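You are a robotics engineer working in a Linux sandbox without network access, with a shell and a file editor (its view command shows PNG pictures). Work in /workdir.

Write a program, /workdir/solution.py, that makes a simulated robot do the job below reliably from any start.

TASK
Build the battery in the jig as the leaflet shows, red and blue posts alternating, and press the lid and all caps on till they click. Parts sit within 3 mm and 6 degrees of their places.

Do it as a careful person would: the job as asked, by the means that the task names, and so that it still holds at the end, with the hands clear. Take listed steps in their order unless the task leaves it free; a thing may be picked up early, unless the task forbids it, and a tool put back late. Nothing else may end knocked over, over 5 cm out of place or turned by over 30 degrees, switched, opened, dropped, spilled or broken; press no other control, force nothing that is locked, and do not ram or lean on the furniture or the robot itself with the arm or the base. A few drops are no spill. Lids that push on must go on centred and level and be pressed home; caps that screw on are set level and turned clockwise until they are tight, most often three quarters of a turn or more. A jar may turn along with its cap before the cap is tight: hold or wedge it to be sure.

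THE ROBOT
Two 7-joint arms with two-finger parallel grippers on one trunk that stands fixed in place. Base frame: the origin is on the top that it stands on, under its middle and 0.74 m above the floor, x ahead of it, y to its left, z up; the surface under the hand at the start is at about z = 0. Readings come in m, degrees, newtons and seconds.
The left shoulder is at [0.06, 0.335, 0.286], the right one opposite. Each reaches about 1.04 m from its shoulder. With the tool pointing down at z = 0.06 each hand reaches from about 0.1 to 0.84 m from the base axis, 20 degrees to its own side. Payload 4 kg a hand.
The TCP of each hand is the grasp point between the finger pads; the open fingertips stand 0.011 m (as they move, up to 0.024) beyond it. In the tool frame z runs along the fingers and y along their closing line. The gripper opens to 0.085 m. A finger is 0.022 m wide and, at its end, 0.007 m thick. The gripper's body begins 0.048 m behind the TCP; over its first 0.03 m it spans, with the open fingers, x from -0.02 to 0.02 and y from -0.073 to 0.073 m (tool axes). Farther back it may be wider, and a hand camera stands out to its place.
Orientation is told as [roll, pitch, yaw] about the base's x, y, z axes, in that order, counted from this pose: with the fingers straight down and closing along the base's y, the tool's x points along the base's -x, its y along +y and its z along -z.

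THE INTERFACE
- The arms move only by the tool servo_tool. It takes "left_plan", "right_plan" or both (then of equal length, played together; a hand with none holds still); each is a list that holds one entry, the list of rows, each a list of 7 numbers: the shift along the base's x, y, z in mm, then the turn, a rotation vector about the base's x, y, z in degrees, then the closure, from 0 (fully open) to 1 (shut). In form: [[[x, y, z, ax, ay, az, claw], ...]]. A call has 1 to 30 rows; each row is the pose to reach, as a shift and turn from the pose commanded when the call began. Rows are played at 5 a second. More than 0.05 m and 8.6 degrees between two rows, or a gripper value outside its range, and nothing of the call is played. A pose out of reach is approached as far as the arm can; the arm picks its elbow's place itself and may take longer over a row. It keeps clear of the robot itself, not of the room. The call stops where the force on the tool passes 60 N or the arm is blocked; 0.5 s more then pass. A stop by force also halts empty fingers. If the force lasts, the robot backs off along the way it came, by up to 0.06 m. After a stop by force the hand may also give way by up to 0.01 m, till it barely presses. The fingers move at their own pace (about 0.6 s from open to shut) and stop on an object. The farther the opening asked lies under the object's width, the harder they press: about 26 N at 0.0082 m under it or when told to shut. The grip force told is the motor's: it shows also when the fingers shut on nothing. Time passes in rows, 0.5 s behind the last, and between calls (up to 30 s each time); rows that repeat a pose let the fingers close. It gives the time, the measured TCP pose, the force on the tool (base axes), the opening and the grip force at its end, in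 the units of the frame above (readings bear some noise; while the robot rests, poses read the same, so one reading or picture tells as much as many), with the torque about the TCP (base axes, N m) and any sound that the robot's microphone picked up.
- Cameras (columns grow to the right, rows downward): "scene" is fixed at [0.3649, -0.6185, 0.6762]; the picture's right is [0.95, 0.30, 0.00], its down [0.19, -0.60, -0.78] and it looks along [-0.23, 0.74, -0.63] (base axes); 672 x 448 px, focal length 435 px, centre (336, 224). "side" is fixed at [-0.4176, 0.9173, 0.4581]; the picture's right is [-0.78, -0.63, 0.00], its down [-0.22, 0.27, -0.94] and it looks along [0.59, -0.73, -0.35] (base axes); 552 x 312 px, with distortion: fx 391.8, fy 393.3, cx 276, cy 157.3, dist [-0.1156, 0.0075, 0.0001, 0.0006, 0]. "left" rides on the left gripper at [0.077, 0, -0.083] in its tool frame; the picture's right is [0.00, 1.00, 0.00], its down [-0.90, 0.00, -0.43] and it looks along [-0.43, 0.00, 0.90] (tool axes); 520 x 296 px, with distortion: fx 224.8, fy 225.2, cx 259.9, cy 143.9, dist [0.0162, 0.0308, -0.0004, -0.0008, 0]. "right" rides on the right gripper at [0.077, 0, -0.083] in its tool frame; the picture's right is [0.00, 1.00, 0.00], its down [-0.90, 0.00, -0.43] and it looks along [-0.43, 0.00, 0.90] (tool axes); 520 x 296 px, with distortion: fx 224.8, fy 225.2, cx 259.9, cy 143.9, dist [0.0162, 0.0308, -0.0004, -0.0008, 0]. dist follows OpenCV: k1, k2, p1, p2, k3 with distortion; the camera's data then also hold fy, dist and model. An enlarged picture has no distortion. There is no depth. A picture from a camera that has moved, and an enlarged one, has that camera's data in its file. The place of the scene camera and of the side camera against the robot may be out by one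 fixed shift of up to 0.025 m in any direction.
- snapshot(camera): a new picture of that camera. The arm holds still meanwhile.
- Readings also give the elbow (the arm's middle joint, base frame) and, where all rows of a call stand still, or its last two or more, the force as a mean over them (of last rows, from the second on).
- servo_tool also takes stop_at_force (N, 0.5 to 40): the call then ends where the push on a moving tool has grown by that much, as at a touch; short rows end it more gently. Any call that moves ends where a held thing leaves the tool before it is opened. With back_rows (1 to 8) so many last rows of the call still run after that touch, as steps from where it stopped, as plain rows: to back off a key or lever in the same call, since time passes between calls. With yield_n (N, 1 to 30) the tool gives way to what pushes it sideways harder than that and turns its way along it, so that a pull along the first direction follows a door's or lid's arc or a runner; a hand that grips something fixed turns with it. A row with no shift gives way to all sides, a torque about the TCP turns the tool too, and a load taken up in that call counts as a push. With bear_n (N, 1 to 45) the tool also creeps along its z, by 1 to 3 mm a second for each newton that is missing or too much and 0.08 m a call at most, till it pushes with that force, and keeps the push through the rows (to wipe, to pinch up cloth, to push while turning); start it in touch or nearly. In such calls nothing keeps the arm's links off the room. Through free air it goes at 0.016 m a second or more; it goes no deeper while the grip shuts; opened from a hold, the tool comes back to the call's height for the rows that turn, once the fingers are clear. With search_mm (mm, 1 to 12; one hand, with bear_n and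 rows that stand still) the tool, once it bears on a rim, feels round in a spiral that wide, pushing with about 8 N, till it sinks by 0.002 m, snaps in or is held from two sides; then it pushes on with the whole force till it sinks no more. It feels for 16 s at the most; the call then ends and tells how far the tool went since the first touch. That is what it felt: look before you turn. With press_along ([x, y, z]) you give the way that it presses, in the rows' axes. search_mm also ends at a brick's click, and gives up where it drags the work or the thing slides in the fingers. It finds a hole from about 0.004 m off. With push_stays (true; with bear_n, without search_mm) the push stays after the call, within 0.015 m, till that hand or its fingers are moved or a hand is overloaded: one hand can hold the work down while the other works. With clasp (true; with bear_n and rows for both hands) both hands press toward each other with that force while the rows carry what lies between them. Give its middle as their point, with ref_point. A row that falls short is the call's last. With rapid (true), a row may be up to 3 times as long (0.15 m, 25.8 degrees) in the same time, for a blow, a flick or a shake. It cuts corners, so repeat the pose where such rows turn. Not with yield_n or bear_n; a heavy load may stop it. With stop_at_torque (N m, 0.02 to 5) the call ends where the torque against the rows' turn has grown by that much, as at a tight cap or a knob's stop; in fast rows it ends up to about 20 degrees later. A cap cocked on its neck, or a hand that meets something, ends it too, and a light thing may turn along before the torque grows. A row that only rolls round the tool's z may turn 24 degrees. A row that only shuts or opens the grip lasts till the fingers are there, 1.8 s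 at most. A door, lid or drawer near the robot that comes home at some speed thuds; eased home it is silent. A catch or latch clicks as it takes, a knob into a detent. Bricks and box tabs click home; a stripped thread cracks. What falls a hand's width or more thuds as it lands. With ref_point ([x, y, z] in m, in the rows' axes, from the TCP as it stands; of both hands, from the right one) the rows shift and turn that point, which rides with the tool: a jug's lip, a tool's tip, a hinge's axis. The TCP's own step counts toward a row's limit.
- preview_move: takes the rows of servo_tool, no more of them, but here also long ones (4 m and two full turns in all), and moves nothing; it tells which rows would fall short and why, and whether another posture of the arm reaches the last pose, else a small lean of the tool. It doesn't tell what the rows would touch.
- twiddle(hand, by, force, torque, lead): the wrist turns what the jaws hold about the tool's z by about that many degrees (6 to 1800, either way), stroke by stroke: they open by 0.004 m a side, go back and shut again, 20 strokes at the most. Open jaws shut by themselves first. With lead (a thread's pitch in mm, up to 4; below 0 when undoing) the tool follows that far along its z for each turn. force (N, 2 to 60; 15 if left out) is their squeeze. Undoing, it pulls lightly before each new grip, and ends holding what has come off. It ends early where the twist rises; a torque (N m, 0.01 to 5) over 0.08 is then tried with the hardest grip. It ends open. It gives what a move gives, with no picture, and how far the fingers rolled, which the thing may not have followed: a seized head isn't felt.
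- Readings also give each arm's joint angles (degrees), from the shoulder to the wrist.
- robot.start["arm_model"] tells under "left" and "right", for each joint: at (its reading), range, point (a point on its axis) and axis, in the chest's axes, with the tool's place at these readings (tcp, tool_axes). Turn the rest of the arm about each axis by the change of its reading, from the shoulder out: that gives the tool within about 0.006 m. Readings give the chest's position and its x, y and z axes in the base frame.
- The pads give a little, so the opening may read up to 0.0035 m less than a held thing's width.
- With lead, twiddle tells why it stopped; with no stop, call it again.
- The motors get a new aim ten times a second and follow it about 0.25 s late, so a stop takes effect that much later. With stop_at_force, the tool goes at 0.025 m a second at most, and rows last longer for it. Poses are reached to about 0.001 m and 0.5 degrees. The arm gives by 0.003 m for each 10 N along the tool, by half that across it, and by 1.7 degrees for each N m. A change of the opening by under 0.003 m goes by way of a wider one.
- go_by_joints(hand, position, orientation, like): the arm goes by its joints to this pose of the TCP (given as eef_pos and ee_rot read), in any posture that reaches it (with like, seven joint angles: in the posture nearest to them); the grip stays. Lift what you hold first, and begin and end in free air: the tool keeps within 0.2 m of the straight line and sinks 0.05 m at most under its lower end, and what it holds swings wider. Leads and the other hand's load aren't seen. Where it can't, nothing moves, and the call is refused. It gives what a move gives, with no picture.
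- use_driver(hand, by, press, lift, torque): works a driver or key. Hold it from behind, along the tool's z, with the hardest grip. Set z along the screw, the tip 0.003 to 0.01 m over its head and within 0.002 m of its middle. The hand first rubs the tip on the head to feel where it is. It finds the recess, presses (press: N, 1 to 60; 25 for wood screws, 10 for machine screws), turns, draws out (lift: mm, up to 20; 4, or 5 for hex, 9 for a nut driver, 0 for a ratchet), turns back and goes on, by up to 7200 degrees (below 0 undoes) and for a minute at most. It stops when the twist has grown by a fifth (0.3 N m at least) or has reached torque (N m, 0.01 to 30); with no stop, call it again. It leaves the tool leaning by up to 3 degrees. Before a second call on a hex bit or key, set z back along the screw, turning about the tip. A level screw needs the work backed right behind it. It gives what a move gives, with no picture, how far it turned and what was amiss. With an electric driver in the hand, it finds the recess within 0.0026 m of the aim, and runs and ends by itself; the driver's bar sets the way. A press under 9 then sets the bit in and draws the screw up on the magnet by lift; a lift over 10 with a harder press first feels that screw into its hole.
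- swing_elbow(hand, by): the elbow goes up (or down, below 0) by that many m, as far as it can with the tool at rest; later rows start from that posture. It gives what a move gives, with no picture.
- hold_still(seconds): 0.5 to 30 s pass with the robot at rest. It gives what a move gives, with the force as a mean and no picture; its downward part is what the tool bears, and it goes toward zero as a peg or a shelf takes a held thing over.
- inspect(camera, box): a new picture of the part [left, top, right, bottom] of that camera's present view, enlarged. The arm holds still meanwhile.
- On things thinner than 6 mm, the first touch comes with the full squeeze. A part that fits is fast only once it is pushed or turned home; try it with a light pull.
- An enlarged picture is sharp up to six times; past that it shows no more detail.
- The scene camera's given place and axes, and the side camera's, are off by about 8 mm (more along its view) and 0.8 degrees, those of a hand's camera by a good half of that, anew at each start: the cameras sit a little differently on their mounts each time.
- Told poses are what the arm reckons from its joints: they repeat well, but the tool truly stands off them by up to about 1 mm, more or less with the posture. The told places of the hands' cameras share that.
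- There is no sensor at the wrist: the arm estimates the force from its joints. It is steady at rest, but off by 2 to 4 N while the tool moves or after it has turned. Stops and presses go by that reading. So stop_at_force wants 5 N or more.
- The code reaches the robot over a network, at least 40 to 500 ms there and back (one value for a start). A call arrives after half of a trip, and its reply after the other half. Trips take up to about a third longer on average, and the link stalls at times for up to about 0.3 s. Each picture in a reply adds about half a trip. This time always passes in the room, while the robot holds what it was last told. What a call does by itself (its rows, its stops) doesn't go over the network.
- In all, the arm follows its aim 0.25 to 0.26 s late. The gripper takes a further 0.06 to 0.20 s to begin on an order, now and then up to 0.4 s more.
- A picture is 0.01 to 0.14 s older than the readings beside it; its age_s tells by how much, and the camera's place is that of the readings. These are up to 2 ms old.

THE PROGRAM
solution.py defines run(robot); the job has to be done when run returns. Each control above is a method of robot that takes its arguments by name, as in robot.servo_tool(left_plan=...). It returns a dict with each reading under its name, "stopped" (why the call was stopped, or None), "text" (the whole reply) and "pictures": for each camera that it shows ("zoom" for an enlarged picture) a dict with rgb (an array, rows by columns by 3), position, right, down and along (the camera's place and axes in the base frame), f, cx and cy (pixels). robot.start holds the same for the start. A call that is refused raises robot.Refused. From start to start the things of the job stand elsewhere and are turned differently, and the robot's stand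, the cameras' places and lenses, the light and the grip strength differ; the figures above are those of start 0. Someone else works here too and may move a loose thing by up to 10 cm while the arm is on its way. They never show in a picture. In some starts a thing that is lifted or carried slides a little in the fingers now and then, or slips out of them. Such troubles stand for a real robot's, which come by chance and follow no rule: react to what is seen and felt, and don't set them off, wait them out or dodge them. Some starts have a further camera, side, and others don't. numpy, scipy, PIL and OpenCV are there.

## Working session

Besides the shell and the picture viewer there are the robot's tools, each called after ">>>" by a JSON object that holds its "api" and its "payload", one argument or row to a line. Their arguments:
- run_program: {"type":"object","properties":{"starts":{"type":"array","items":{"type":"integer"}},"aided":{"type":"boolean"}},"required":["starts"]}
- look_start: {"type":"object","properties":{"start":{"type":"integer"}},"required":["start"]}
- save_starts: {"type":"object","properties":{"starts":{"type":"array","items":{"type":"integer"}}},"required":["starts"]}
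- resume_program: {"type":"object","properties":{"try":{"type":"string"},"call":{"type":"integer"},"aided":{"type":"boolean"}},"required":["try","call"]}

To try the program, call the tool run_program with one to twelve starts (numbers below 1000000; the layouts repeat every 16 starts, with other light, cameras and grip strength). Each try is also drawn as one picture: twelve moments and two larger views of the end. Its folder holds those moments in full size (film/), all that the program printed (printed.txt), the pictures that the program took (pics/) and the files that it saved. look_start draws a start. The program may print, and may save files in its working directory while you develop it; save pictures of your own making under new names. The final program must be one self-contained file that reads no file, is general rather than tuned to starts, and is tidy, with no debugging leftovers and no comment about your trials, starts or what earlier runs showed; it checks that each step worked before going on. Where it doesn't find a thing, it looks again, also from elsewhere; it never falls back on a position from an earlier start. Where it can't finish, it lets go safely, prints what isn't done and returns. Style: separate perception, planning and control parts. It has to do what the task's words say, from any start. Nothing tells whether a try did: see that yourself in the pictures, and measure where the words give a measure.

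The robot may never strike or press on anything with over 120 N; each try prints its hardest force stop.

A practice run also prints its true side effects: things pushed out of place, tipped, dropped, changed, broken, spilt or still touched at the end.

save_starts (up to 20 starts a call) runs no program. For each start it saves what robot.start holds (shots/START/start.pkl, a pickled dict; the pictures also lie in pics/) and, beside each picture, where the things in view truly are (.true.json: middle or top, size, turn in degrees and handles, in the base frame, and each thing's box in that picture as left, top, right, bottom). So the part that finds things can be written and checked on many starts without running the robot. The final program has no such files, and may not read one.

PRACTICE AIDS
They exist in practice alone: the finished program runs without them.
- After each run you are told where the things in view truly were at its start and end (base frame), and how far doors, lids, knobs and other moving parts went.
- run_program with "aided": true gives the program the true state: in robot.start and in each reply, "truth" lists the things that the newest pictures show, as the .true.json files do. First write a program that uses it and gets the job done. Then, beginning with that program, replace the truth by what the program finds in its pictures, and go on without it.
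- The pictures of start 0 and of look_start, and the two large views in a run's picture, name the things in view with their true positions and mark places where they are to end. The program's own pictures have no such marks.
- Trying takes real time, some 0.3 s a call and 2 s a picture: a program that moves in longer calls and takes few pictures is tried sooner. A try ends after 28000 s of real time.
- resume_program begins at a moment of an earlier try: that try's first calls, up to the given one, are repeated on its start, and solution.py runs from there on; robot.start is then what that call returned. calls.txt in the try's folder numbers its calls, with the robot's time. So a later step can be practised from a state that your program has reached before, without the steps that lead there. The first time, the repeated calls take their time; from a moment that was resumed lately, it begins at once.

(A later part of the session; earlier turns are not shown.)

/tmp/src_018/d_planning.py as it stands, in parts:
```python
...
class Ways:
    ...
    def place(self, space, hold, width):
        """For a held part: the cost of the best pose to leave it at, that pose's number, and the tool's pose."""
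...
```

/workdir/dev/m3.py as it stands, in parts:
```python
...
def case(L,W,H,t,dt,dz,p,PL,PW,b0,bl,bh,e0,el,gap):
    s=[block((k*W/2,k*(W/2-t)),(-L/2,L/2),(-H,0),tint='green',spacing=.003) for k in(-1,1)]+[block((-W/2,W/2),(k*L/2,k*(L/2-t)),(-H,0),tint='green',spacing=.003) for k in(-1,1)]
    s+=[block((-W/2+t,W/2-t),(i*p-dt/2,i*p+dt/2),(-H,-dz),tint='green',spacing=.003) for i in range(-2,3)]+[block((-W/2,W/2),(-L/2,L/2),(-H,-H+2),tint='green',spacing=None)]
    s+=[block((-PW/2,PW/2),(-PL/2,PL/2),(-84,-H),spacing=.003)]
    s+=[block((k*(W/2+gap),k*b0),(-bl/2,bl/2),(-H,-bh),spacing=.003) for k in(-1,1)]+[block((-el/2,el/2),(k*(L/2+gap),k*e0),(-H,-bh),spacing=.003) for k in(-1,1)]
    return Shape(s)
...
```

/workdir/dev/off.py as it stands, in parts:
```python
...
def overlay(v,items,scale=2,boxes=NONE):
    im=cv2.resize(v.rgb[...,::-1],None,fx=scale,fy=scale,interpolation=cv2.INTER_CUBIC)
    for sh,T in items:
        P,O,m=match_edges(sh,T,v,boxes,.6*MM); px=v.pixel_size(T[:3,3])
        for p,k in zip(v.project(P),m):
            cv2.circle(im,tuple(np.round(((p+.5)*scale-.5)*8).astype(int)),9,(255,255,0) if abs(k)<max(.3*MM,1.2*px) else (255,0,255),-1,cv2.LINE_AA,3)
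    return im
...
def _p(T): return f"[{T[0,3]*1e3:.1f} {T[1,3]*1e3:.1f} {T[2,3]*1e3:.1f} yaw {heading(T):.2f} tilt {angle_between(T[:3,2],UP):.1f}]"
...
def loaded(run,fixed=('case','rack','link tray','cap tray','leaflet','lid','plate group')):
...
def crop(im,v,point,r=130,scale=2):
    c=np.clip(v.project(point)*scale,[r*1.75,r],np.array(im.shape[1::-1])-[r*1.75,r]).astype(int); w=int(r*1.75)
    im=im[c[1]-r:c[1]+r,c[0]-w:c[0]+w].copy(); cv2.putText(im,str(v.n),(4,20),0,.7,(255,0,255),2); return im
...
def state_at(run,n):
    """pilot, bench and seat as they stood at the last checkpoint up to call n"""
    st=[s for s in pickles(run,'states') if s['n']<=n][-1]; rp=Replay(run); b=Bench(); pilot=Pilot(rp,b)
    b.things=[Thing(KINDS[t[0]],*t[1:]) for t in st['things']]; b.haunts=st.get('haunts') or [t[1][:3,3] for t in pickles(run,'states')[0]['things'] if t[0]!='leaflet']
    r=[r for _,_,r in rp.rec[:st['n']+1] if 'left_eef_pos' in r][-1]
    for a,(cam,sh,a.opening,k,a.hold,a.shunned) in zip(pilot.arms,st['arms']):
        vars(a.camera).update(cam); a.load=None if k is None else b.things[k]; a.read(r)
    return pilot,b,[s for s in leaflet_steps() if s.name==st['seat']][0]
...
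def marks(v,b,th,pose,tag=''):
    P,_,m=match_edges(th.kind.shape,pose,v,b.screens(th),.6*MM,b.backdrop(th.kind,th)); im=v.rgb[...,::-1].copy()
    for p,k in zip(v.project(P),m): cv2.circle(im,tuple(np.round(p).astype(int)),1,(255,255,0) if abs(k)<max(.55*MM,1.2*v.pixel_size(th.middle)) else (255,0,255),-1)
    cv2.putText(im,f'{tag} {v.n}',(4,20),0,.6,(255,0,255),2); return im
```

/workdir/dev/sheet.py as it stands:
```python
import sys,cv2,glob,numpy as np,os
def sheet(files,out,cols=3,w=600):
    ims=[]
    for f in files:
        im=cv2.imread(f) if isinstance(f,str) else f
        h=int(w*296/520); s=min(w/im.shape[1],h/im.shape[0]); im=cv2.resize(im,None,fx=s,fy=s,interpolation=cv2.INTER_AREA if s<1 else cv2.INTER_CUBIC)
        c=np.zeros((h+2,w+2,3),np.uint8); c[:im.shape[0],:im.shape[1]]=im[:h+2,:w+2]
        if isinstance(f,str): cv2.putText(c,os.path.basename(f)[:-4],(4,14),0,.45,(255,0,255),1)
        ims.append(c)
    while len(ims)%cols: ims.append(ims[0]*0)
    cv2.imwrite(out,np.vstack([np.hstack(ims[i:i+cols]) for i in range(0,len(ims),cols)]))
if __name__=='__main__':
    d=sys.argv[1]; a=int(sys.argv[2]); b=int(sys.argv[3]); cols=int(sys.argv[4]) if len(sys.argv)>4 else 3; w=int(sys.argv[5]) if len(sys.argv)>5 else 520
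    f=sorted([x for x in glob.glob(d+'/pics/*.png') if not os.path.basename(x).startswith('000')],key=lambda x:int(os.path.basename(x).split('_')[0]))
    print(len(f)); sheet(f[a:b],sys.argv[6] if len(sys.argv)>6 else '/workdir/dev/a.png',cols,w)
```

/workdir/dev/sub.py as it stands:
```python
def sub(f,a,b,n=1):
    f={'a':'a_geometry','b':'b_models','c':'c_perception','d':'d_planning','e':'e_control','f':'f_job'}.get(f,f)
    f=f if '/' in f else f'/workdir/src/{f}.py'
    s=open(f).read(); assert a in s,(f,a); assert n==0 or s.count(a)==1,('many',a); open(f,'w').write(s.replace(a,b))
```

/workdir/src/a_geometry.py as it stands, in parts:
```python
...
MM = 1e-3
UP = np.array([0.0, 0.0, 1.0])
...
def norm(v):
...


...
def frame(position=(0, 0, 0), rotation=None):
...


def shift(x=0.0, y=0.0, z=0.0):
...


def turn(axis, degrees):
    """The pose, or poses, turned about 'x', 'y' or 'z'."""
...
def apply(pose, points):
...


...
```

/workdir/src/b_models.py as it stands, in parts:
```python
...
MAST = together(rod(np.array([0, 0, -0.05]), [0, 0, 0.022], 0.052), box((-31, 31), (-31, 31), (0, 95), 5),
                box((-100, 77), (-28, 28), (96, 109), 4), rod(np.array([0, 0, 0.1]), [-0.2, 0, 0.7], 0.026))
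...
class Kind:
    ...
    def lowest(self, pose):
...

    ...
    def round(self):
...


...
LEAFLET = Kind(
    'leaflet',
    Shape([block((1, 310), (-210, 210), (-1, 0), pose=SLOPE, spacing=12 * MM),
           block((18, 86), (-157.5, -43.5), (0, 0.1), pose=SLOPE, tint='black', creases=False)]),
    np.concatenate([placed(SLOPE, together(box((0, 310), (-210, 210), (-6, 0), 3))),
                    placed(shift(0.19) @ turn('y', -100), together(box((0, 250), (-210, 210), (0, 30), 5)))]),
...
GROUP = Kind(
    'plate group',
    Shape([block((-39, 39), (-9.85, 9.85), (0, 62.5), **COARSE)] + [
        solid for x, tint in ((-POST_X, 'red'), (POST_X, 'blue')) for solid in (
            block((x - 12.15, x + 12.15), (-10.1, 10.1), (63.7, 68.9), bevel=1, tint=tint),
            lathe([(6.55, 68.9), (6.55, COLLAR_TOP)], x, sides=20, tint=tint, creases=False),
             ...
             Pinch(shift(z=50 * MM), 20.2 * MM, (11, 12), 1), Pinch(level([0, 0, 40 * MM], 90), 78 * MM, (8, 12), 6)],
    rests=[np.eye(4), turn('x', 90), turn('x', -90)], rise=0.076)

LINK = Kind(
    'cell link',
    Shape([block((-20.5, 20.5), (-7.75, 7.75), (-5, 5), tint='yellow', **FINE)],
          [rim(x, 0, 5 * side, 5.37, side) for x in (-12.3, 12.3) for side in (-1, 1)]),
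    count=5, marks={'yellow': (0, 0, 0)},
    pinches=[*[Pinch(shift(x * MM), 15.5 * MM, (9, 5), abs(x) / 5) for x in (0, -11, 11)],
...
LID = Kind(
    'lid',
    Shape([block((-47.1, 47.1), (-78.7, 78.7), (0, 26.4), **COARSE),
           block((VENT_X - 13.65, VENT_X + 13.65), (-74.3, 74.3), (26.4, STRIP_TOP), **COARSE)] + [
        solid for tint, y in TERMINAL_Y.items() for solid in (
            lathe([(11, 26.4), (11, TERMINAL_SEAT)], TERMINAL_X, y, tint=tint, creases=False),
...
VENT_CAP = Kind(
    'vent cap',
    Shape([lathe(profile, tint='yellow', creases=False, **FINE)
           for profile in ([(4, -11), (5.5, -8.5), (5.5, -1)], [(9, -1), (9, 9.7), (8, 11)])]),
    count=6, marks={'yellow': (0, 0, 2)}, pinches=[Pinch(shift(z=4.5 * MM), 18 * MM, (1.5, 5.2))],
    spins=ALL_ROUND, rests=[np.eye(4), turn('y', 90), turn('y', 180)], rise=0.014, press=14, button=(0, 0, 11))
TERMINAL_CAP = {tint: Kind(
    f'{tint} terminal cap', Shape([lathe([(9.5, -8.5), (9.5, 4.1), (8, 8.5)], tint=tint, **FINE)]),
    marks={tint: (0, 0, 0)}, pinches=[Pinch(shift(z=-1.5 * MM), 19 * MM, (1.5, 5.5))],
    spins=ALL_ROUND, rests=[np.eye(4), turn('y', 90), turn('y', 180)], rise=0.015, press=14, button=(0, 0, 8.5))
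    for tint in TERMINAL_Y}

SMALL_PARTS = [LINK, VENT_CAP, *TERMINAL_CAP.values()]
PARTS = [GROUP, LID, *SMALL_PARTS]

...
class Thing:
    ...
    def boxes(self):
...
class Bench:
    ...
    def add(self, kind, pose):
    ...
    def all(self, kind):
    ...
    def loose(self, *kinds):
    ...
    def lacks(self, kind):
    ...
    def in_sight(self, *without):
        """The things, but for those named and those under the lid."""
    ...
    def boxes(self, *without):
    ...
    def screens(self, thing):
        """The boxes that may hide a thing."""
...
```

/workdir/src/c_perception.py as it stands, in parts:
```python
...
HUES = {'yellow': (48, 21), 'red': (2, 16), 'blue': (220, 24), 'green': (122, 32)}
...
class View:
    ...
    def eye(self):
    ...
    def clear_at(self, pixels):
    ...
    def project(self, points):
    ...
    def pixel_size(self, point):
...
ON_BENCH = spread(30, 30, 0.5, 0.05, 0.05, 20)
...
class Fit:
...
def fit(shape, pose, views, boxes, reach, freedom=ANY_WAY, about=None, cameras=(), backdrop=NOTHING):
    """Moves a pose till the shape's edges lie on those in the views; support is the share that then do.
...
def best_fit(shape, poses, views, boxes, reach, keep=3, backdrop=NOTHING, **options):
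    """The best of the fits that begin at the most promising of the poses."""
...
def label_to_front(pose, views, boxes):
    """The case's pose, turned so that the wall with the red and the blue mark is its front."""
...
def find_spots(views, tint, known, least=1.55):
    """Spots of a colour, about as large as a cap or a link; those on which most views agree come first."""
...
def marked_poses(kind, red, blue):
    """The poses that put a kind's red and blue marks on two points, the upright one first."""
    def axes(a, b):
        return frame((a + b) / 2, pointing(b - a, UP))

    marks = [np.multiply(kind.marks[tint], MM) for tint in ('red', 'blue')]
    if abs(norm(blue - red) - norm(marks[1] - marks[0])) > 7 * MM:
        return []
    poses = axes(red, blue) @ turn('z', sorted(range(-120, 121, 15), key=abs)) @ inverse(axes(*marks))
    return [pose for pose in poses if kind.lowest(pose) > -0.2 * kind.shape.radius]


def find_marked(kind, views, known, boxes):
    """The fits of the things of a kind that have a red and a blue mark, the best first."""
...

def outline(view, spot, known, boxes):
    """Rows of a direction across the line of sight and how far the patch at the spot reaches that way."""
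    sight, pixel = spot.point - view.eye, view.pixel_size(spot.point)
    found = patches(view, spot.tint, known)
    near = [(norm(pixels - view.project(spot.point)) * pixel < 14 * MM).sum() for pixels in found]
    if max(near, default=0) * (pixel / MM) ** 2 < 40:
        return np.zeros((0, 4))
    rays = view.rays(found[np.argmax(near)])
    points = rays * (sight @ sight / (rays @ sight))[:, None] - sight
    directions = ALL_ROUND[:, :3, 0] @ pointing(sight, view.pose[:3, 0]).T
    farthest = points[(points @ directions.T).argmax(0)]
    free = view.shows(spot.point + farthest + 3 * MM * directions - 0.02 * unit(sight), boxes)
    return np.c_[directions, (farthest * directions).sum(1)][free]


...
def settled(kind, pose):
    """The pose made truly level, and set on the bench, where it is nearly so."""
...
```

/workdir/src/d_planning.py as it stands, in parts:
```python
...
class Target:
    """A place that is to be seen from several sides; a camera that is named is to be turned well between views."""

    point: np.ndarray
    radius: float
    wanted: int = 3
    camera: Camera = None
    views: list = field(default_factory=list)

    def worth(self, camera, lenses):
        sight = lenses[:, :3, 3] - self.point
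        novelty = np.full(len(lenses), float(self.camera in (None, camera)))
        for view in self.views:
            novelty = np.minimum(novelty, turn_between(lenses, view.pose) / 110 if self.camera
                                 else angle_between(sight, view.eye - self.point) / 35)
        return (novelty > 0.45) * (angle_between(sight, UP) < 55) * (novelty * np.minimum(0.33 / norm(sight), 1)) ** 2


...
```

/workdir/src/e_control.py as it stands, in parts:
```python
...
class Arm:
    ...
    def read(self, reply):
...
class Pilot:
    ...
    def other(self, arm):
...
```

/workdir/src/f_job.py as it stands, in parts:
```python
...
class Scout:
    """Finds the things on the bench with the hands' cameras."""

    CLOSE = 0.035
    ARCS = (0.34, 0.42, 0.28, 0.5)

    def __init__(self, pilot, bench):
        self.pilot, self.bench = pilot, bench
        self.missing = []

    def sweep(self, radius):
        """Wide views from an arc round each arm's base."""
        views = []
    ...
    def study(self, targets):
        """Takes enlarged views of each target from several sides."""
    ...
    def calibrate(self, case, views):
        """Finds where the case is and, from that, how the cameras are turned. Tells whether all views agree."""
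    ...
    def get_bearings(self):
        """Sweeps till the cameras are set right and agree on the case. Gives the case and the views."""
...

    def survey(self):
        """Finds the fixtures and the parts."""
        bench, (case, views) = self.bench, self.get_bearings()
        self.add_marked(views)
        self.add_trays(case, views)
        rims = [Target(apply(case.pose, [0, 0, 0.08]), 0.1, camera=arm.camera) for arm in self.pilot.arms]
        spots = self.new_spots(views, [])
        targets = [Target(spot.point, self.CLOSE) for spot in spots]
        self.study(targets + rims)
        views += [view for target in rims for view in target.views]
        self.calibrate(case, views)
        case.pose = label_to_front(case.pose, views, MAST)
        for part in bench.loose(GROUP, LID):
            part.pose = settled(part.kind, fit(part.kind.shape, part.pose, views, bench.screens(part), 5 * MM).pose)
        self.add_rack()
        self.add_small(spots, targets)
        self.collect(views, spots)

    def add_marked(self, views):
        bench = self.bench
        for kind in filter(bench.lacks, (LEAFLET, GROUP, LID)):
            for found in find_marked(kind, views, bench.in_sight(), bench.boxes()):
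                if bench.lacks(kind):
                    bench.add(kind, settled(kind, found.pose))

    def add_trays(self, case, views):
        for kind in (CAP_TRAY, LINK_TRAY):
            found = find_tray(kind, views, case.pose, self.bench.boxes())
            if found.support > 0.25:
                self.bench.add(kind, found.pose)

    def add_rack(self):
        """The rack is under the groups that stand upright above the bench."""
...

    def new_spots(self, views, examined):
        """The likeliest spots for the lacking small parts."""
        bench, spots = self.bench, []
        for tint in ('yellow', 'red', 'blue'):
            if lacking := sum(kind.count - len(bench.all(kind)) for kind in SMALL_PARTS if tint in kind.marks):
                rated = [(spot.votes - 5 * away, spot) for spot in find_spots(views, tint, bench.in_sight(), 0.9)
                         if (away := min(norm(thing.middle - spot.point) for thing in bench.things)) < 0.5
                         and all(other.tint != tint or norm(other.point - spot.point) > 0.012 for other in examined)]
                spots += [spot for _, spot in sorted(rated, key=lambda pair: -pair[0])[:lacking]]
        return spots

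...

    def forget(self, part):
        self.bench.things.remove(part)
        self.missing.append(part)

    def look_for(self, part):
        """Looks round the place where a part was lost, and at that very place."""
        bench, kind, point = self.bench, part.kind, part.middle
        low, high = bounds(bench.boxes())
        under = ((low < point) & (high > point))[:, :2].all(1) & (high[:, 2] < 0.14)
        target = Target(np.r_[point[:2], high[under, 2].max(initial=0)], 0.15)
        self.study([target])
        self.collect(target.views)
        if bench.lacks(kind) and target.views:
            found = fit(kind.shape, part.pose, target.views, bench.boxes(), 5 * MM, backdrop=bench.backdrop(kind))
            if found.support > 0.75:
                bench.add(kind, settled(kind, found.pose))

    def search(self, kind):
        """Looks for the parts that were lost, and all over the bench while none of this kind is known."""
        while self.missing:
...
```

```bash
cd /workdir; grep -v ' go \|swing_elbow\|advance\|find_small\|set_fingers\|reply.*force on' runs/027_start43/log.txt | sed -n '/ take /,$p' | cut -c1-160 | grep -v 'refit  case\|lower off' | head -70
```

```text
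192s #119 take left plate group [169.4 610.0 6.0 yaw -0.2 tilt 0.0] w 53 lean 0 in tool [ 0.   0.  96.3]
227s #121   refit  plate group sup 0.80 [169.7 610.3 5.6 yaw -0.1 tilt 0.2] moved [ 0.3  0.3 -0.4] [-0.1 -0.2 -0.1] 
237s #124 put left bench [440.0 -56.0 4.0 yaw -90.0 tilt 0.0] lean 0
246s #126   reply [0.4393, -0.0564, 0.196] F [3.0, -1.4, 1.5] w 0.0 heard: thud | stopped in row 15 (left hand): the held thing left the tool; the commanded pos
247s #127 __init__ TROUBLE a plate group has slipped out of the fingers 
261s #135 find_marked plate group [] 
261s #135 take left plate group [169.2 562.3 6.0 yaw -0.4 tilt 0.0] w 53 lean 15 in tool [-20.6  -0.   93.6]
281s #139   refit  plate group sup 0.80 [169.8 561.9 5.9 yaw 0.0 tilt 0.1] moved [ 0.6 -0.4 -0.1] [ 0.  -0.1 -0.4] 
291s #142 put left bench [440.0 -56.0 4.0 yaw -90.0 tilt 0.0] lean 15
302s #147   refit held plate group sup 0.68 [440.6 -56.0 98.8 yaw -89.7 tilt 0.5] moved [ 0.6 -0.3 -1.2] [-0.2  0.6 -0.2] 
319s #152   refit  plate group sup 0.81 [439.9 -55.4 -0.1 yaw -90.3 tilt 0.1] moved [-0.1  0.6 -0.1] [-0.1  0.   0.3] 
319s #152 take right plate group [440.0 -55.5 0.0 yaw -90.3 tilt 0.0] w 53 lean 0 in tool [ 0.   0.  96.3]
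331s #155   refit  plate group sup 0.78 [438.7 -54.0 -0.2 yaw -90.8 tilt 0.1] moved [-1.3  1.5 -0.2] [ 0.1 -0.1  0.5] 
342s #158 put right seat [199.3 262.5 12.2 yaw 0.0 tilt 0.0] lean 0
346s #160   refit held plate group sup 0.84 [196.6 264.6 107.2 yaw 0.3 tilt 1.1] moved [-2.3  1.2 -0.6] [ 0.3  0.5 -0.1] 
356s #166   refit  plate group sup 0.69 [197.9 260.6 12.5 yaw 0.3 tilt 0.0] moved [-0.7 -0.3 -0.1] [ 0.   0.  -0.4] 
356s #166 fill DONE plate group in cell 1 clicks 0 cpu 28.6
356s #166 take left plate group [169.6 513.9 6.0 yaw 0.1 tilt 0.0] w 53 lean 15 in tool [-20.6   0.   93.6]
377s #171   refit  plate group sup 0.79 [169.8 513.8 5.9 yaw 0.1 tilt 0.1] moved [ 0.2 -0.2 -0.1] [-0.1  0.   0. ] 
387s #174 put left bench [440.0 -56.0 4.0 yaw -45.0 tilt 0.0] lean 15
396s #178   refit held plate group sup 0.82 [441.2 -54.3 98.4 yaw -45.1 tilt 0.3] moved [ 0.3  1.  -1.5] [-0.2  0.2 -0. ] 
407s #183   refit  plate group sup 0.79 [439.8 -55.9 -0.1 yaw -45.0 tilt 0.1] moved [-0.2  0.2 -0.1] [-0.  -0.1  0. ] 
407s #183 take right plate group [439.8 -55.9 0.0 yaw -45.0 tilt 0.0] w 53 lean 0 in tool [-0.  -0.  96.3]
419s #186   refit  plate group sup 0.81 [438.5 -56.2 -0.3 yaw -45.4 tilt 0.0] moved [-1.3 -0.3 -0.3] [ 0.  -0.   0.4] 
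429s #189 put right seat [199.3 213.3 12.2 yaw 0.0 tilt 0.0] lean 0
433s #191   refit held plate group sup 0.84 [197.7 214.3 108.0 yaw -0.3 tilt 1.1] moved [-0.9  1.  -0.7] [ 0.1  0.7 -0. ] 
444s #197   refit  plate group sup 0.82 [198.0 211.0 12.0 yaw 0.2 tilt 0.0] moved [-0.2 -1.2 -0.1] [ 0.  -0.  -0.2] 
444s #197 fill DONE plate group in cell 3 clicks 0 cpu 9.7
444s #197 take left plate group [169.7 465.7 6.0 yaw -0.2 tilt 0.0] w 53 lean 30 in tool [-47.7   0.   85.6]
462s #201   refit  plate group sup 0.77 [169.6 465.6 5.9 yaw -0.0 tilt 0.0] moved [-0.1 -0.1 -0.1] [ 0.1  0.  -0.2] 
472s #204 put left bench [440.0 -56.0 4.0 yaw -0.0 tilt 0.0] lean 30
480s #207   refit held plate group sup 0.82 [440.0 -57.0 98.9 yaw 0.1 tilt 0.9] moved [ 0.2 -0.5 -1.4] [-0.3  0.9 -0.1] 
491s #212   refit  plate group sup 0.80 [439.6 -56.3 -0.2 yaw -0.1 tilt 0.0] moved [-0.4 -0.3 -0.2] [-0.  -0.   0.1] 
491s #212 take right plate group [439.6 -56.4 0.0 yaw -0.1 tilt 0.0] w 53 lean 0 in tool [-0.   0.  96.3]
503s #215   refit  plate group sup 0.81 [440.0 -57.7 -0.2 yaw -0.2 tilt 0.1] moved [ 0.4 -1.3 -0.2] [-0.  -0.1  0.2] 
514s #218 put right seat [199.3 164.1 12.2 yaw 0.0 tilt 0.0] lean 0
517s #220   refit held plate group sup 0.78 [198.5 164.2 106.6 yaw 0.2 tilt 0.6] moved [-0.2  0.1 -1.4] [-0.   0.6 -0.1] 
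528s #226   refit  plate group sup 0.80 [197.6 163.3 12.1 yaw -0.1 tilt 0.0] moved [-0.7 -0.8 -0.2] [0. 0. 0.] 
528s #226 fill DONE plate group in cell 5 clicks 0 cpu 9.8
528s #226 take left plate group [170.0 418.0 6.0 yaw 0.1 tilt 0.0] w 53 lean 45 in tool [-64.2   0.   73. ]
540s #231   refit  plate group sup 0.87 [169.4 417.1 5.7 yaw 0.3 tilt 0.2] moved [-0.5 -0.9 -0.3] [ 0.1  0.2 -0.1] 
550s #234 put left seat [199.3 237.9 12.2 yaw -180.0 tilt 0.0] lean 45
554s #235   reply [0.2366, 0.4246, 0.2] F [-1.4, 0.8, -1.6] w 0.0 stopped in row 10 (left hand): the held thing left the tool; the commanded pose is now the mea
555s #236 __init__ TROUBLE a plate group has slipped out of the fingers 
584s #248 find_marked plate group [] 
584s #248 take left plate group [169.8 370.3 6.0 yaw 0.1 tilt 0.0] w 53 lean 45 in tool [-64.2   0.   73. ]
598s #252   refit  plate group sup 0.85 [169.7 369.3 5.8 yaw 0.1 tilt 0.2] moved [-0.1 -1.  -0.2] [ 0.1 -0.1  0.1] 
609s #255 put left seat [199.3 237.9 12.2 yaw -180.0 tilt 0.0] lean 45
620s #258   refit held plate group sup 0.80 [199.0 277.8 116.8 yaw 178.8 tilt 30.6] moved [ 0.4 39.3  9. ] [-0.9 30.5  1. ] 
620s #259 put left bench [440.0 -56.0 4.0 yaw 180.0 tilt 0.0] lean 14
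636s #261   refit held plate group sup 0.85 [441.0 -57.0 100.7 yaw 179.9 tilt 0.6] moved [-0.2 -0.3  0.2] [-0.1 -0.5  0. ] 
647s #266   refit  plate group sup 0.79 [440.4 -56.1 -0.2 yaw 179.9 tilt 0.1] moved [ 0.4 -0.1 -0.2] [-0.1 -0.1  0.1] 
647s #266 take right plate group [440.4 -56.1 0.0 yaw 179.9 tilt 0.0] w 53 lean 0 in tool [ 0.  -0.  96.3]
661s #270   refit  plate group sup 0.82 [439.9 -55.8 -0.2 yaw 180.0 tilt 0.0] moved [-0.5  0.3 -0.2] [-0.   0.  -0.1] 
672s #273 put right seat [199.3 237.9 12.2 yaw -180.0 tilt 0.0] lean 0
676s #275   refit held plate group sup 0.78 [198.2 237.8 107.2 yaw -179.7 tilt 0.7] moved [-1.1 -0.1 -0.9] [ 0.1  0.8 -0.4] 
686s #281   refit  plate group sup 0.75 [198.3 236.8 11.7 yaw 179.9 tilt 0.0] moved [ 0.1 -0.8  0. ] [ 0.  0. -0.] 
686s #281 fill DONE plate group in cell 2 clicks 0 cpu 17.0
761s #324 find_marked plate group [0.87] cpu 1.7
761s #324 add plate group [250.9 631.9 14.2 yaw -128.2 tilt 90.5] 
761s #324 take left plate group [250.9 631.9 14.2 yaw -128.2 tilt 90.5] w 78 lean 26 in tool [-36.3   0.   26.6]
781s #328   refit  plate group sup 0.51 NONE moved [0. 0. 0.] [-0. -0.  0.] 
781s #328 __init__ TROUBLE a plate group is not where it was 
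794s #334 find_marked plate group [0.86] cpu 0.7
794s #334 add plate group [250.6 629.3 10.1 yaw -127.4 tilt 90.0] 
794s #334 add plate group [250.7 629.3 10.1 yaw -127.5 tilt 90.0] 
804s #336 END cpu 141
```

```bash
cd /workdir && grep -v ' go \|swing_elbow\|advance\|find_small\|set_fingers\|reply.*force on' runs/027_start49/log.txt | sed -n '/DONE plate group in cell 2/,$p' | cut -c1-160 | grep -v 'refit  case\|lower off' | head -50
```

```text
399s #197 fill DONE plate group in cell 2 clicks 0 cpu 12.7
399s #197 take left plate group [169.8 361.3 6.0 yaw 0.0 tilt 0.0] w 53 lean 45 in tool [-64.2   0.   73. ]
409s #201   refit  plate group sup 0.87 [170.2 361.0 5.7 yaw -0.1 tilt 0.3] moved [ 0.4 -0.3 -0.3] [-0.1  0.3  0. ] 
419s #204 put left seat [199.4 -12.3 12.6 yaw -180.0 tilt 0.0] lean 45
427s #206   reply [0.2616, 0.167, 0.2589] F [-2.8, 1.0, -3.0] w 0.0 heard: thud | stopped in row 9 (left hand): the held thing left the tool; the commanded pose
428s #207 __init__ TROUBLE a plate group has slipped out of the fingers 
438s #213 find_marked plate group [] 
438s #213 take right plate group [169.8 313.6 6.0 yaw 0.1 tilt 0.0] w 20 lean 15 in tool [12.9  0.  64.4]
459s #218   refit  plate group sup 0.78 [168.9 315.3 5.9 yaw 0.1 tilt 0.0] moved [-0.9  1.7 -0.1] [-0.  0.  0.] 
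468s #221 put right bench [300.0 184.1 4.0 yaw 0.0 tilt 0.0] lean 15
472s #224   refit held plate group sup 0.76 [327.6 182.9 127.5 yaw -1.1 tilt 50.8] moved [27.3 -0.6 26.7] [-0.3 50.6  0.6] 
492s #229 __init__ TROUBLE a plate group was held badly and has been set down 
502s #235 find_marked plate group [0.9] cpu 1.1
502s #235 add plate group [379.6 -474.3 0.0 yaw -75.0 tilt 0.0] 
502s #235 take right plate group [379.6 -474.3 0.0 yaw -75.0 tilt 0.0] w 53 lean 0 in tool [-0.   0.  96.3]
507s #237   refit  plate group sup 0.88 [378.8 -474.4 -0.4 yaw -75.1 tilt 0.2] moved [-0.8 -0.2 -0.4] [-0.  -0.2  0.1] 
517s #240 put right seat [199.4 -12.3 12.6 yaw -180.0 tilt 0.0] lean 0
523s #243   refit held plate group sup 0.88 [198.7 -11.2 107.1 yaw 179.9 tilt 0.3] moved [-0.4  0.8 -0.8] [-0.2  0.1 -0.1] 
533s #249   refit  plate group sup 0.81 [200.1 -11.4 10.8 yaw 179.9 tilt 0.0] moved [ 0.1  0.3 -0. ] [-0.   0.  -0.1] 
533s #249 fill DONE plate group in cell 4 clicks 0 cpu 15.8
597s #290 find_marked plate group [] cpu 1.4
646s #328 find_marked plate group [] cpu 1.4
703s #360 find_marked plate group [] cpu 1.0
768s #408 find_marked plate group [] cpu 1.4
776s #410 END cpu 108
```

```bash
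cd /workdir && cat > dev/t19.py <<'E'
import sys; sys.path.insert(0,'dev')
from off import *
from off import _p
ims=[]
for run,n0,n1,pt in (('027_start43',127,136,(.436,-.236,.04)),('027_start43',282,325,(.436,-.236,.04)),('027_start43',326,335,(.285,.605,.01)),('027_start49',207,214,(.366,.266,.01)),('027_start49',250,329,(.366,.266,.01))):
    V,_,_=loaded(run); pt=np.array(pt); k=0
    for n,v in V.items():
        if n0<=n<=n1 and (v.clear_at(v.project(pt)) or n1-n0<10) and k<4:
            k+=1; im=cv2.resize(v.rgb[...,::-1],None,fx=2,fy=2,interpolation=cv2.INTER_CUBIC)
            im=crop(im,v,pt) if n1-n0>10 else im; cv2.putText(im,f'{run[-2:]} {n}',(4,50),0,.8,(255,0,255),2); ims.append(im)
sheet(ims,'/tmp/s.png',4,400)
E
python3 dev/t19.py
```

```text
(no output)
```

View /tmp/s.png

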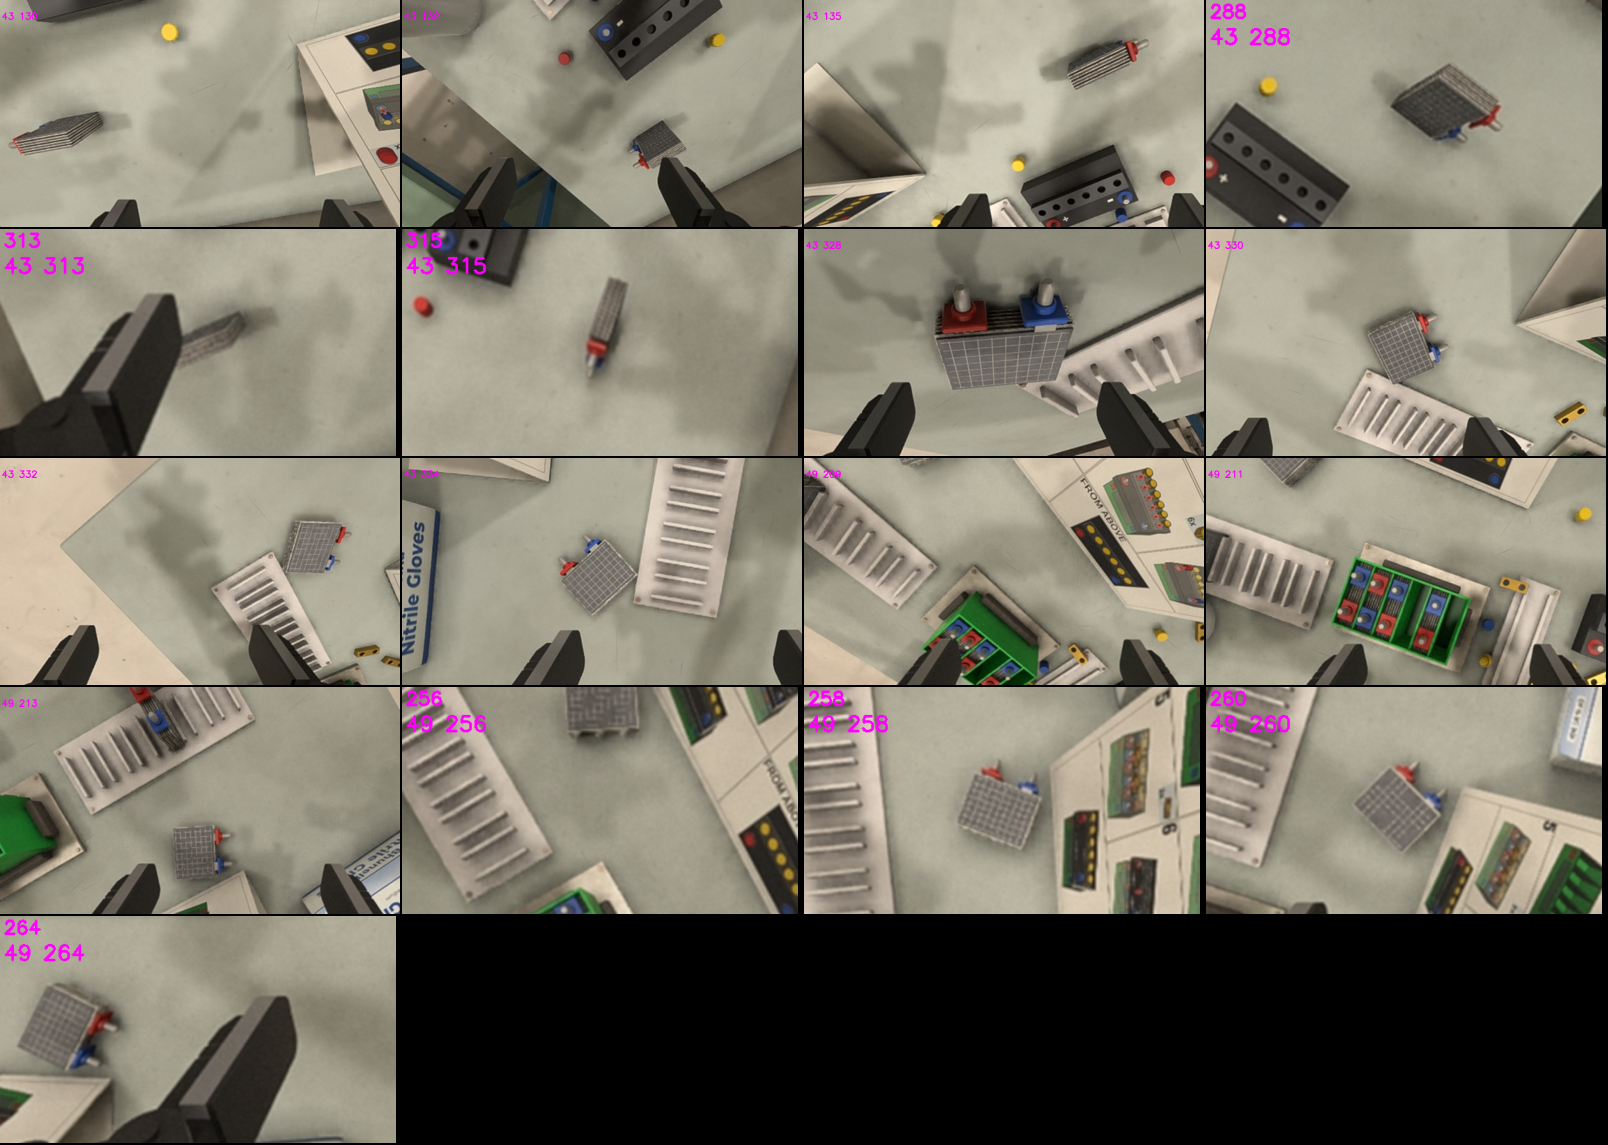

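```bash
cd /workdir && cat > dev/t20.py <<'E'
import sys; sys.path.insert(0,'dev')
from off import *
from off import _p
for run,n0,n1,pt in (('027_start43',127,136,(.436,-.236,.04)),('027_start43',236,249,(.285,.605,.01)),('027_start43',282,325,(.436,-.236,.04)),('027_start49',207,214,(.366,.266,.01)),('027_start49',250,291,(.366,.266,.01)),('027_start49',291,329,(.366,.266,.01))):
    V,_,_=loaded(run); pt=np.array(pt); pilot,b,seat=state_at(run,n0+1); vs=[v for n,v in V.items() if n0<=n<=n1]
    print(run,n0,len(vs),len(b.all(GROUP)))
    for tint in ('red','blue'): print('  ',tint,[(tuple((s.point*1e3).round().astype(int).tolist()),float(round(s.votes,1))) for s in find_spots(vs,tint,b.in_sight(),.9)][:9])
    t=time.time(); print('  ->',[(_p(f.pose),float(round(f.support,2))) for f in find_marked(GROUP,vs,b.in_sight(),b.boxes())],round(time.time()-t,1))
E
python3 dev/t20.py; grep 'add leaflet' runs/027_start49/log.txt
```

```text
027_start43 127 3 5
   red [((435, -261, 63), 2.0)]
   blue [((74, -451, 12), 1.0), ((439, -262, 12), 1.0), ((356, -478, 12), 1.0)]
  -> [] 0.1
027_start43 236 3 4
   red []
   blue [((266, 257, 12), 1.0), ((289, 573, 12), 1.0)]
  -> [] 0.1
027_start43 282 16 4
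   red [((318, 607, 14), 2.0), ((436, -261, 66), 1.9)]
   blue [((292, 573, 15), 2.0), ((441, -268, 12), 1.0), ((524, 645, 12), 1.0), ((580, 648, 12), 1.0), ((583, 611, 12), 1.0), ((657, 609, 12), 1.0), ((532, 750, 12), 1.0), ((539, 659, 12), 1.0), ((252, -513, 12), 1.0)]
  -> [('[250.9 631.9 8.8 yaw -128.27 tilt 90.3]', 0.88)] 0.6
027_start49 207 3 5
   red [((357, 297, 12), 1.0)]
   blue []
  -> [] 0.1
027_start49 250 16 5
   red [((357, 298, 13), 3.9)]
   blue [((550, 545, 66), 2.0), ((512, 492, 12), 1.0), ((521, 382, 12), 1.0), ((582, 383, 12), 1.0), ((166, 673, 12), 1.0), ((308, 661, 12), 1.0), ((62, 697, 12), 1.0), ((-47, 672, 12), 1.0), ((59, 662, 12), 1.0)]
  -> [] 0.4
027_start49 291 18 5
   red [((357, 298, 13), 7.8)]
   blue [((546, 542, 71), 2.0), ((554, 525, 62), 2.0), ((649, 409, 34), 1.9), ((586, 434, 14), 1.3), ((582, 511, 12), 1.0), ((588, 421, 12), 1.0), ((537, 452, 12), 1.0), ((483, -649, 12), 1.0), ((60, -750, 12), 1.0)]
  -> [] 0.4
70s #51 add leaflet [393.9 87.8 -0.4 yaw 2.8 tilt 0.0] 
```

```bash
cd /workdir && cat > /tmp/v.py <<'E'
import sys; sys.path.insert(0,'dev')
from off import *
V,p,b=loaded('027_start49'); L=b.all(LEAFLET)[0]; pt=np.array([.39,.29,0])
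ns=[n for n in V if n<52 and V[n].clear_at(V[n].project(pt))][:2]+[258,260]
sheet([overlay(V[n],[(LEAFLET.shape,L.pose)]) for n in ns],'/tmp/s.png',2,700)
E
python3 /tmp/v.py
```

```text
(no output)
```

View /tmp/s.png

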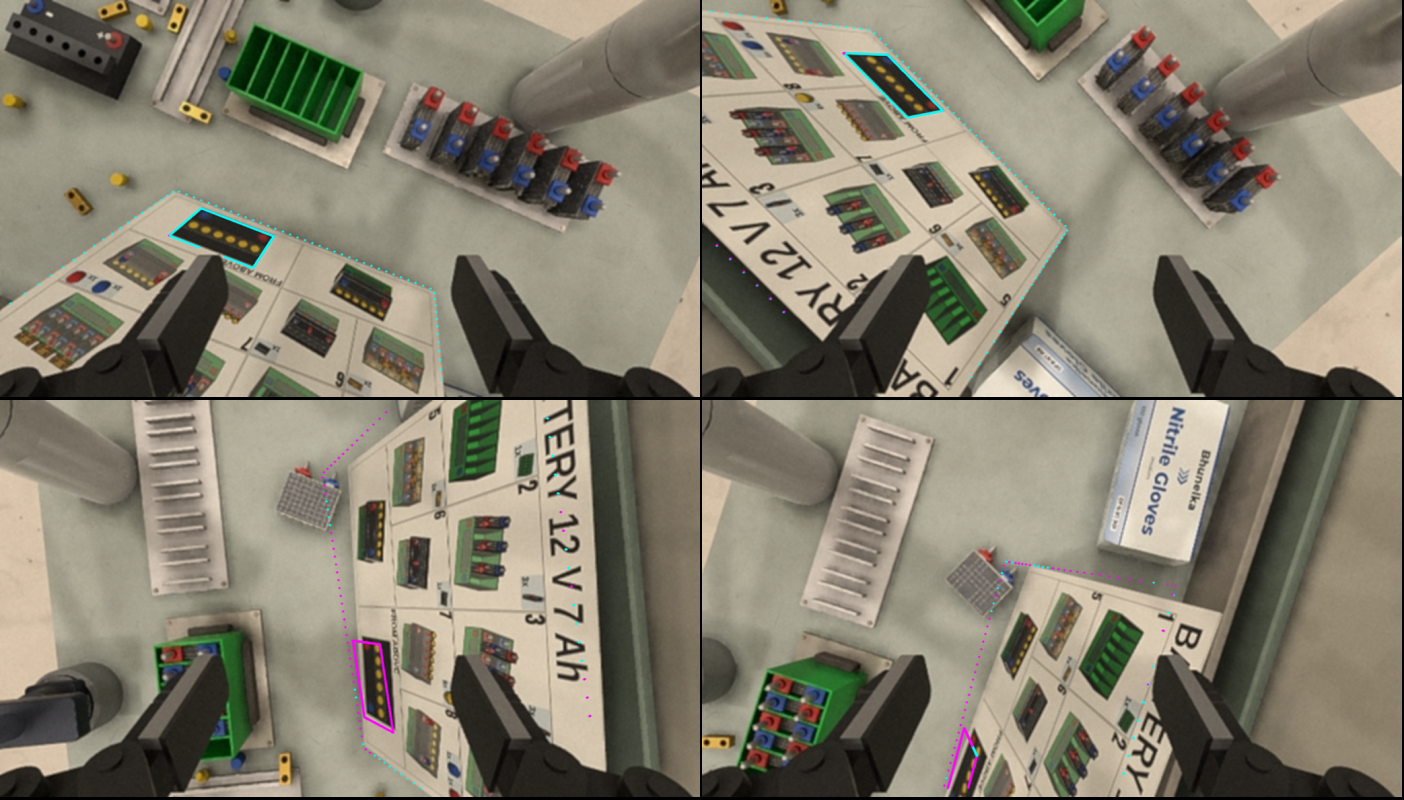

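```bash
cd /workdir && cat > /tmp/e.py <<'E'
exec(open('dev/sub.py').read())
sub('b',"rests=[np.eye(4), turn('x', 90), turn('x', -90)], rise=0.076)","rests=[np.eye(4), *turn('x', [90, -90]), *turn('y', [90, -90])], rise=0.076)")
sub('b','''SMALL_PARTS = [LINK, VENT_CAP, *TERMINAL_CAP.values()]
PARTS = [GROUP, LID, *SMALL_PARTS]''','''LARGE_PARTS, SMALL_PARTS = [GROUP, LID], [LINK, VENT_CAP, *TERMINAL_CAP.values()]
PARTS = LARGE_PARTS + SMALL_PARTS''')
sub('c',"sorted(range(-120, 121, 15), key=abs)","sorted(range(-180, 180, 15), key=abs)")
sub('c','''def outline(view, spot, known, boxes):''','''def lying_poses(kind, spot):
    """The poses at rest that put one of a kind's marks under a spot."""
    turns = (turn('z', np.arange(0, 360, 10))[:, None] @ kind.rests).reshape(-1, 4, 4)[:, :3, :3]
    poses = frame(spot.point - 2 * MM * UP - turns @ kind.marks[spot.tint] * MM, turns)
    return [pose for pose in poses if kind.lowest(pose) > -0.01]


def find_large(kinds, spot, views, bench):
    """The kind of large part that fits the close views of a spot best, however it lies, and its fit."""
    reds, blues = ([other for other in find_spots(views, tint, bench.in_sight())
                    if norm(other.point - spot.point) < 0.15] for tint in ('red', 'blue'))
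    choices = [(kind, marked_poses(kind, red.point, blue.point)) for kind in kinds for red in reds for blue in blues]
    choices += [(kind, lying_poses(kind, other)) for kind in kinds for other in reds + blues]
    return max(((kind, best_fit(kind.shape, poses, views, bench.boxes(), 6 * MM)) for kind, poses in choices if poses),
               key=lambda found: found[1].support, default=(None, Fit(None, 0.0)))


def outline(view, spot, known, boxes):''')
s=open('src/f_job.py').read()
a=s.index('    def survey(self):'); b=s.index('    def add_trays(')
s=s[:a]+'''    def survey(self):
        """Finds the fixtures and the parts."""
        bench, (case, views) = self.bench, self.get_bearings()
        self.add_marked(views)
        self.add_trays(case, views)
        rims = [Target(apply(case.pose, [0, 0, 0.08]), 0.1, camera=arm.camera) for arm in self.pilot.arms]
        leads = self.new_leads(views, [])
        self.study(leads + rims)
        views += [view for target in rims for view in target.views]
        self.calibrate(case, views)
        case.pose = label_to_front(case.pose, views, MAST)
        for part in bench.loose(*LARGE_PARTS):
            part.pose = settled(part.kind, fit(part.kind.shape, part.pose, views, bench.screens(part), 5 * MM).pose)
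        self.follow_up(leads)
        self.collect(views, leads)
        self.add_rack()

    def add_new(self, kind, pose):
        """Adds a thing of a kind that is lacking, unless it is known already."""
        middle = apply(pose, kind.shape.middle)
        if self.bench.lacks(kind) and all(norm(other.middle - middle) > 8 * MM for other in self.bench.all(kind)):
            self.bench.add(kind, settled(kind, pose))

    def add_marked(self, views):
        for kind in filter(self.bench.lacks, (LEAFLET, *LARGE_PARTS)):
            for found in find_marked(kind, views, self.bench.in_sight(), self.bench.boxes()):
                self.add_new(kind, found.pose)

'''+s[b:]
a=s.index('    def new_spots('); b=s.index('    def forget(')
s=s[:a]+'''    def new_leads(self, views, examined):
        """The likeliest spots for the lacking parts, as targets to study."""
        bench, leads = self.bench, []
        for tint, (kinds, radius) in itertools.product(HUES, ((LARGE_PARTS, 0.1), (SMALL_PARTS, 0.035))):
            kinds = [kind for kind in kinds if tint in kind.marks]
            if lacking := sum(kind.count - len(bench.all(kind)) for kind in kinds):
                done = [lead for lead in examined + leads if lead.kinds == kinds]
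                rated = [(spot.votes - 5 * away, spot) for spot in find_spots(views, tint, bench.in_sight(), 0.9)
                         if (away := min(norm(thing.middle - spot.point) for thing in bench.things)) < 0.5
                         and all(norm(lead.point - spot.point) > radius / 3 for lead in done)]
                leads += [Target(spot.point, radius, spot=spot, kinds=kinds)
                          for _, spot in sorted(rated, key=lambda pair: -pair[0])[:lacking]]
        return leads

    def follow_up(self, leads):
        """Adds the parts that show in the close views of the leads."""
        for lead in leads:
            if any(map(self.bench.lacks, lead.kinds)):
                find, needed = (find_small, 0.6) if lead.kinds[0] in SMALL_PARTS else (find_large, 0.66)
                kind, found = find(lead.kinds, lead.spot, lead.views, self.bench)
                if found.support > needed:
                    self.add_new(kind, found.pose)

    def track_leaflet(self, views):
        """Finds the leaflet anew, as it stands loose and may have been shifted."""
        for leaflet in self.bench.all(LEAFLET):
            x, y, yaw = np.mgrid[-2:3, -1:2, -2:3].reshape(3, -1)
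            stayed, shifted = (best_fit(LEAFLET.shape, poses, views, self.bench.boxes(leaflet), reach, freedom=ON_BENCH)
                               for poses, reach in (([leaflet.pose], 2 * MM),
                                                    (leaflet.pose @ shift(0.02 * x, 0.02 * y) @ turn('z', 5 * yaw), 0.015)))
            if shifted.support > max(stayed.support + 0.2, 0.66):
                leaflet.pose = settled(LEAFLET, shifted.pose)

    def collect(self, views, examined=()):
        """Adds the lacking parts that show in some wide views."""
        self.track_leaflet(views)
        self.add_marked(views)
        examined = list(examined)
        for _ in range(3):
            leads = self.new_leads(views, examined)
            self.study(leads)
            self.follow_up(leads)
            examined += leads

'''+s[b:]
open('src/f_job.py','w').write(s)
sub('f','    CLOSE = 0.035\n','')
sub('f','''            if found.support > 0.75:
                bench.add(kind, settled(kind, found.pose))
''','''            if found.support > 0.75:
                self.add_new(kind, found.pose)
        if bench.lacks(kind):
            self.collect(self.sweep(self.ARCS[0]))
''')
sub('f','"""Looks round the place where a part was lost, and at that very place."""','"""Looks round the place where a part was lost, then at that very place, then all over the bench."""')
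sub('d','''    """A place that is to be seen from several sides; a camera that is named is to be turned well between views."""

    point: np.ndarray
    radius: float
    wanted: int = 3
    camera: Camera = None
''','''    """A place that is to be seen from several sides; a camera that is named is to be turned well between views.

    A lead is a target at a coloured spot, which may belong to a part of some kinds.
    """

    point: np.ndarray
    radius: float
    wanted: int = 3
    camera: Camera = None
    spot: Spot = None
    kinds: list = None
''')
E
python3 /tmp/e.py; cat > dev/t20.py <<'E'
import sys; sys.path.insert(0,'dev')
from off import *
from off import _p
for run,n0,n1 in (('027_start43',127,136),('027_start43',236,249),('027_start43',282,325),('027_start43',329,335),('027_start49',207,214),('027_start49',250,291)):
    V,_,_=loaded(run); pilot,b,seat=state_at(run,n0+1); vs=[v for n,v in V.items() if n0<=n<=n1]; sc=Scout(pilot,b)
    t=time.time(); L=b.all(LEAFLET)[0]; old=L.pose; sc.track_leaflet(vs); print(run,n0,len(vs),len(b.all(GROUP)),_p(old),_p(L.pose),round(time.time()-t,1))
    t=time.time(); print('  pairs',[(_p(f.pose),float(round(f.support,2))) for f in find_marked(GROUP,vs,b.in_sight(),b.boxes())],round(time.time()-t,1))
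    for lead in sc.new_leads(vs,[]):
        near=sorted([v for v in vs if v.clear_at(v.project(lead.point))],key=lambda v:v.pixel_size(lead.point))[:3]
        t=time.time(); k,f=find_large(lead.kinds,lead.spot,near,b); print('  lead',lead.spot.tint,(lead.point*1e3).round(),len(near),k and (k.name,_p(f.pose),round(f.support,2)),round(time.time()-t,1))
E
python3 dev/t20.py
```

```text
027_start43 127 3 5 [380.8 288.0 -0.4 yaw 4.15 tilt 0.0] [380.8 288.0 -0.4 yaw 4.15 tilt 0.0] 1.9
  pairs [] 0.4
  lead red [ 435. -261.   63.] 3 ('plate group', '[437.1 -193.0 37.3 yaw -97.13 tilt 89.7]', np.float64(0.89)) 6.1
  lead blue [ 439. -262.   12.] 3 ('plate group', '[437.1 -193.0 37.3 yaw -97.13 tilt 89.7]', np.float64(0.89)) 5.9
027_start43 236 3 4 [380.8 288.0 -0.4 yaw 4.15 tilt 0.0] [379.2 288.7 -0.4 yaw 3.52 tilt 0.0] 1.3
  pairs [] 0.2
  lead blue [266. 257.  12.] 3 None 0.1
  lead blue [289. 573.  12.] 1 None 0.0
027_start43 282 16 4 [380.8 288.0 -0.4 yaw 4.15 tilt 0.0] [380.8 288.0 -0.4 yaw 4.15 tilt 0.0] 7.4
  pairs [('[250.9 631.9 8.8 yaw -128.27 tilt 90.3]', 0.88)] 1.6
  lead red [318. 607.  14.] 2 ('plate group', '[250.9 631.9 8.8 yaw -128.27 tilt 90.3]', np.float64(0.88)) 3.7
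  lead red [ 436. -261.   66.] 2 ('plate group', '[436.9 -193.9 39.3 yaw -133.50 tilt 88.9]', np.float64(0.85)) 3.7
  lead blue [292. 573.  15.] 2 ('plate group', '[250.9 631.9 8.8 yaw -128.27 tilt 90.3]', np.float64(0.88)) 3.7
  lead blue [ 441. -268.   12.] 3 ('plate group', '[436.7 -193.8 39.6 yaw -124.10 tilt 88.9]', np.float64(0.86)) 4.6
027_start43 329 3 4 [380.8 288.0 -0.4 yaw 4.15 tilt 0.0] [380.8 288.0 -0.4 yaw 4.15 tilt 0.0] 0.6
  pairs [('[250.6 629.4 8.7 yaw -127.39 tilt 90.1]', 0.86)] 0.9
  lead red [318. 606.  16.] 3 ('plate group', '[250.6 629.3 8.6 yaw -127.39 tilt 90.1]', np.float64(0.86)) 6.9
  lead blue [292. 571.  15.] 3 ('plate group', '[250.6 629.3 8.6 yaw -127.39 tilt 90.1]', np.float64(0.86)) 6.8
  lead blue [520. 586.  12.] 1 None 0.0
027_start49 207 3 5 [393.9 87.8 -0.4 yaw 2.82 tilt 0.0] [412.1 93.7 -0.4 yaw -2.49 tilt 0.0] 1.4
  pairs [] 0.2
  lead red [357. 297.  12.] 1 None 0.0
  lead blue [396. 277.  12.] 1 None 0.0
027_start49 250 16 5 [393.9 87.8 -0.4 yaw 2.82 tilt 0.0] [411.0 93.9 -0.4 yaw -2.17 tilt 0.0] 7.9
  pairs [('[347.1 227.1 7.7 yaw -26.09 tilt 89.3]', 0.85)] 2.9
  lead red [357. 298.  13.] 3 ('plate group', '[347.2 228.0 6.9 yaw -26.13 tilt 90.8]', np.float64(0.87)) 5.9
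  lead blue [397. 279.  14.] 3 ('plate group', '[347.2 228.0 6.9 yaw -26.13 tilt 90.8]', np.float64(0.87)) 5.6
```

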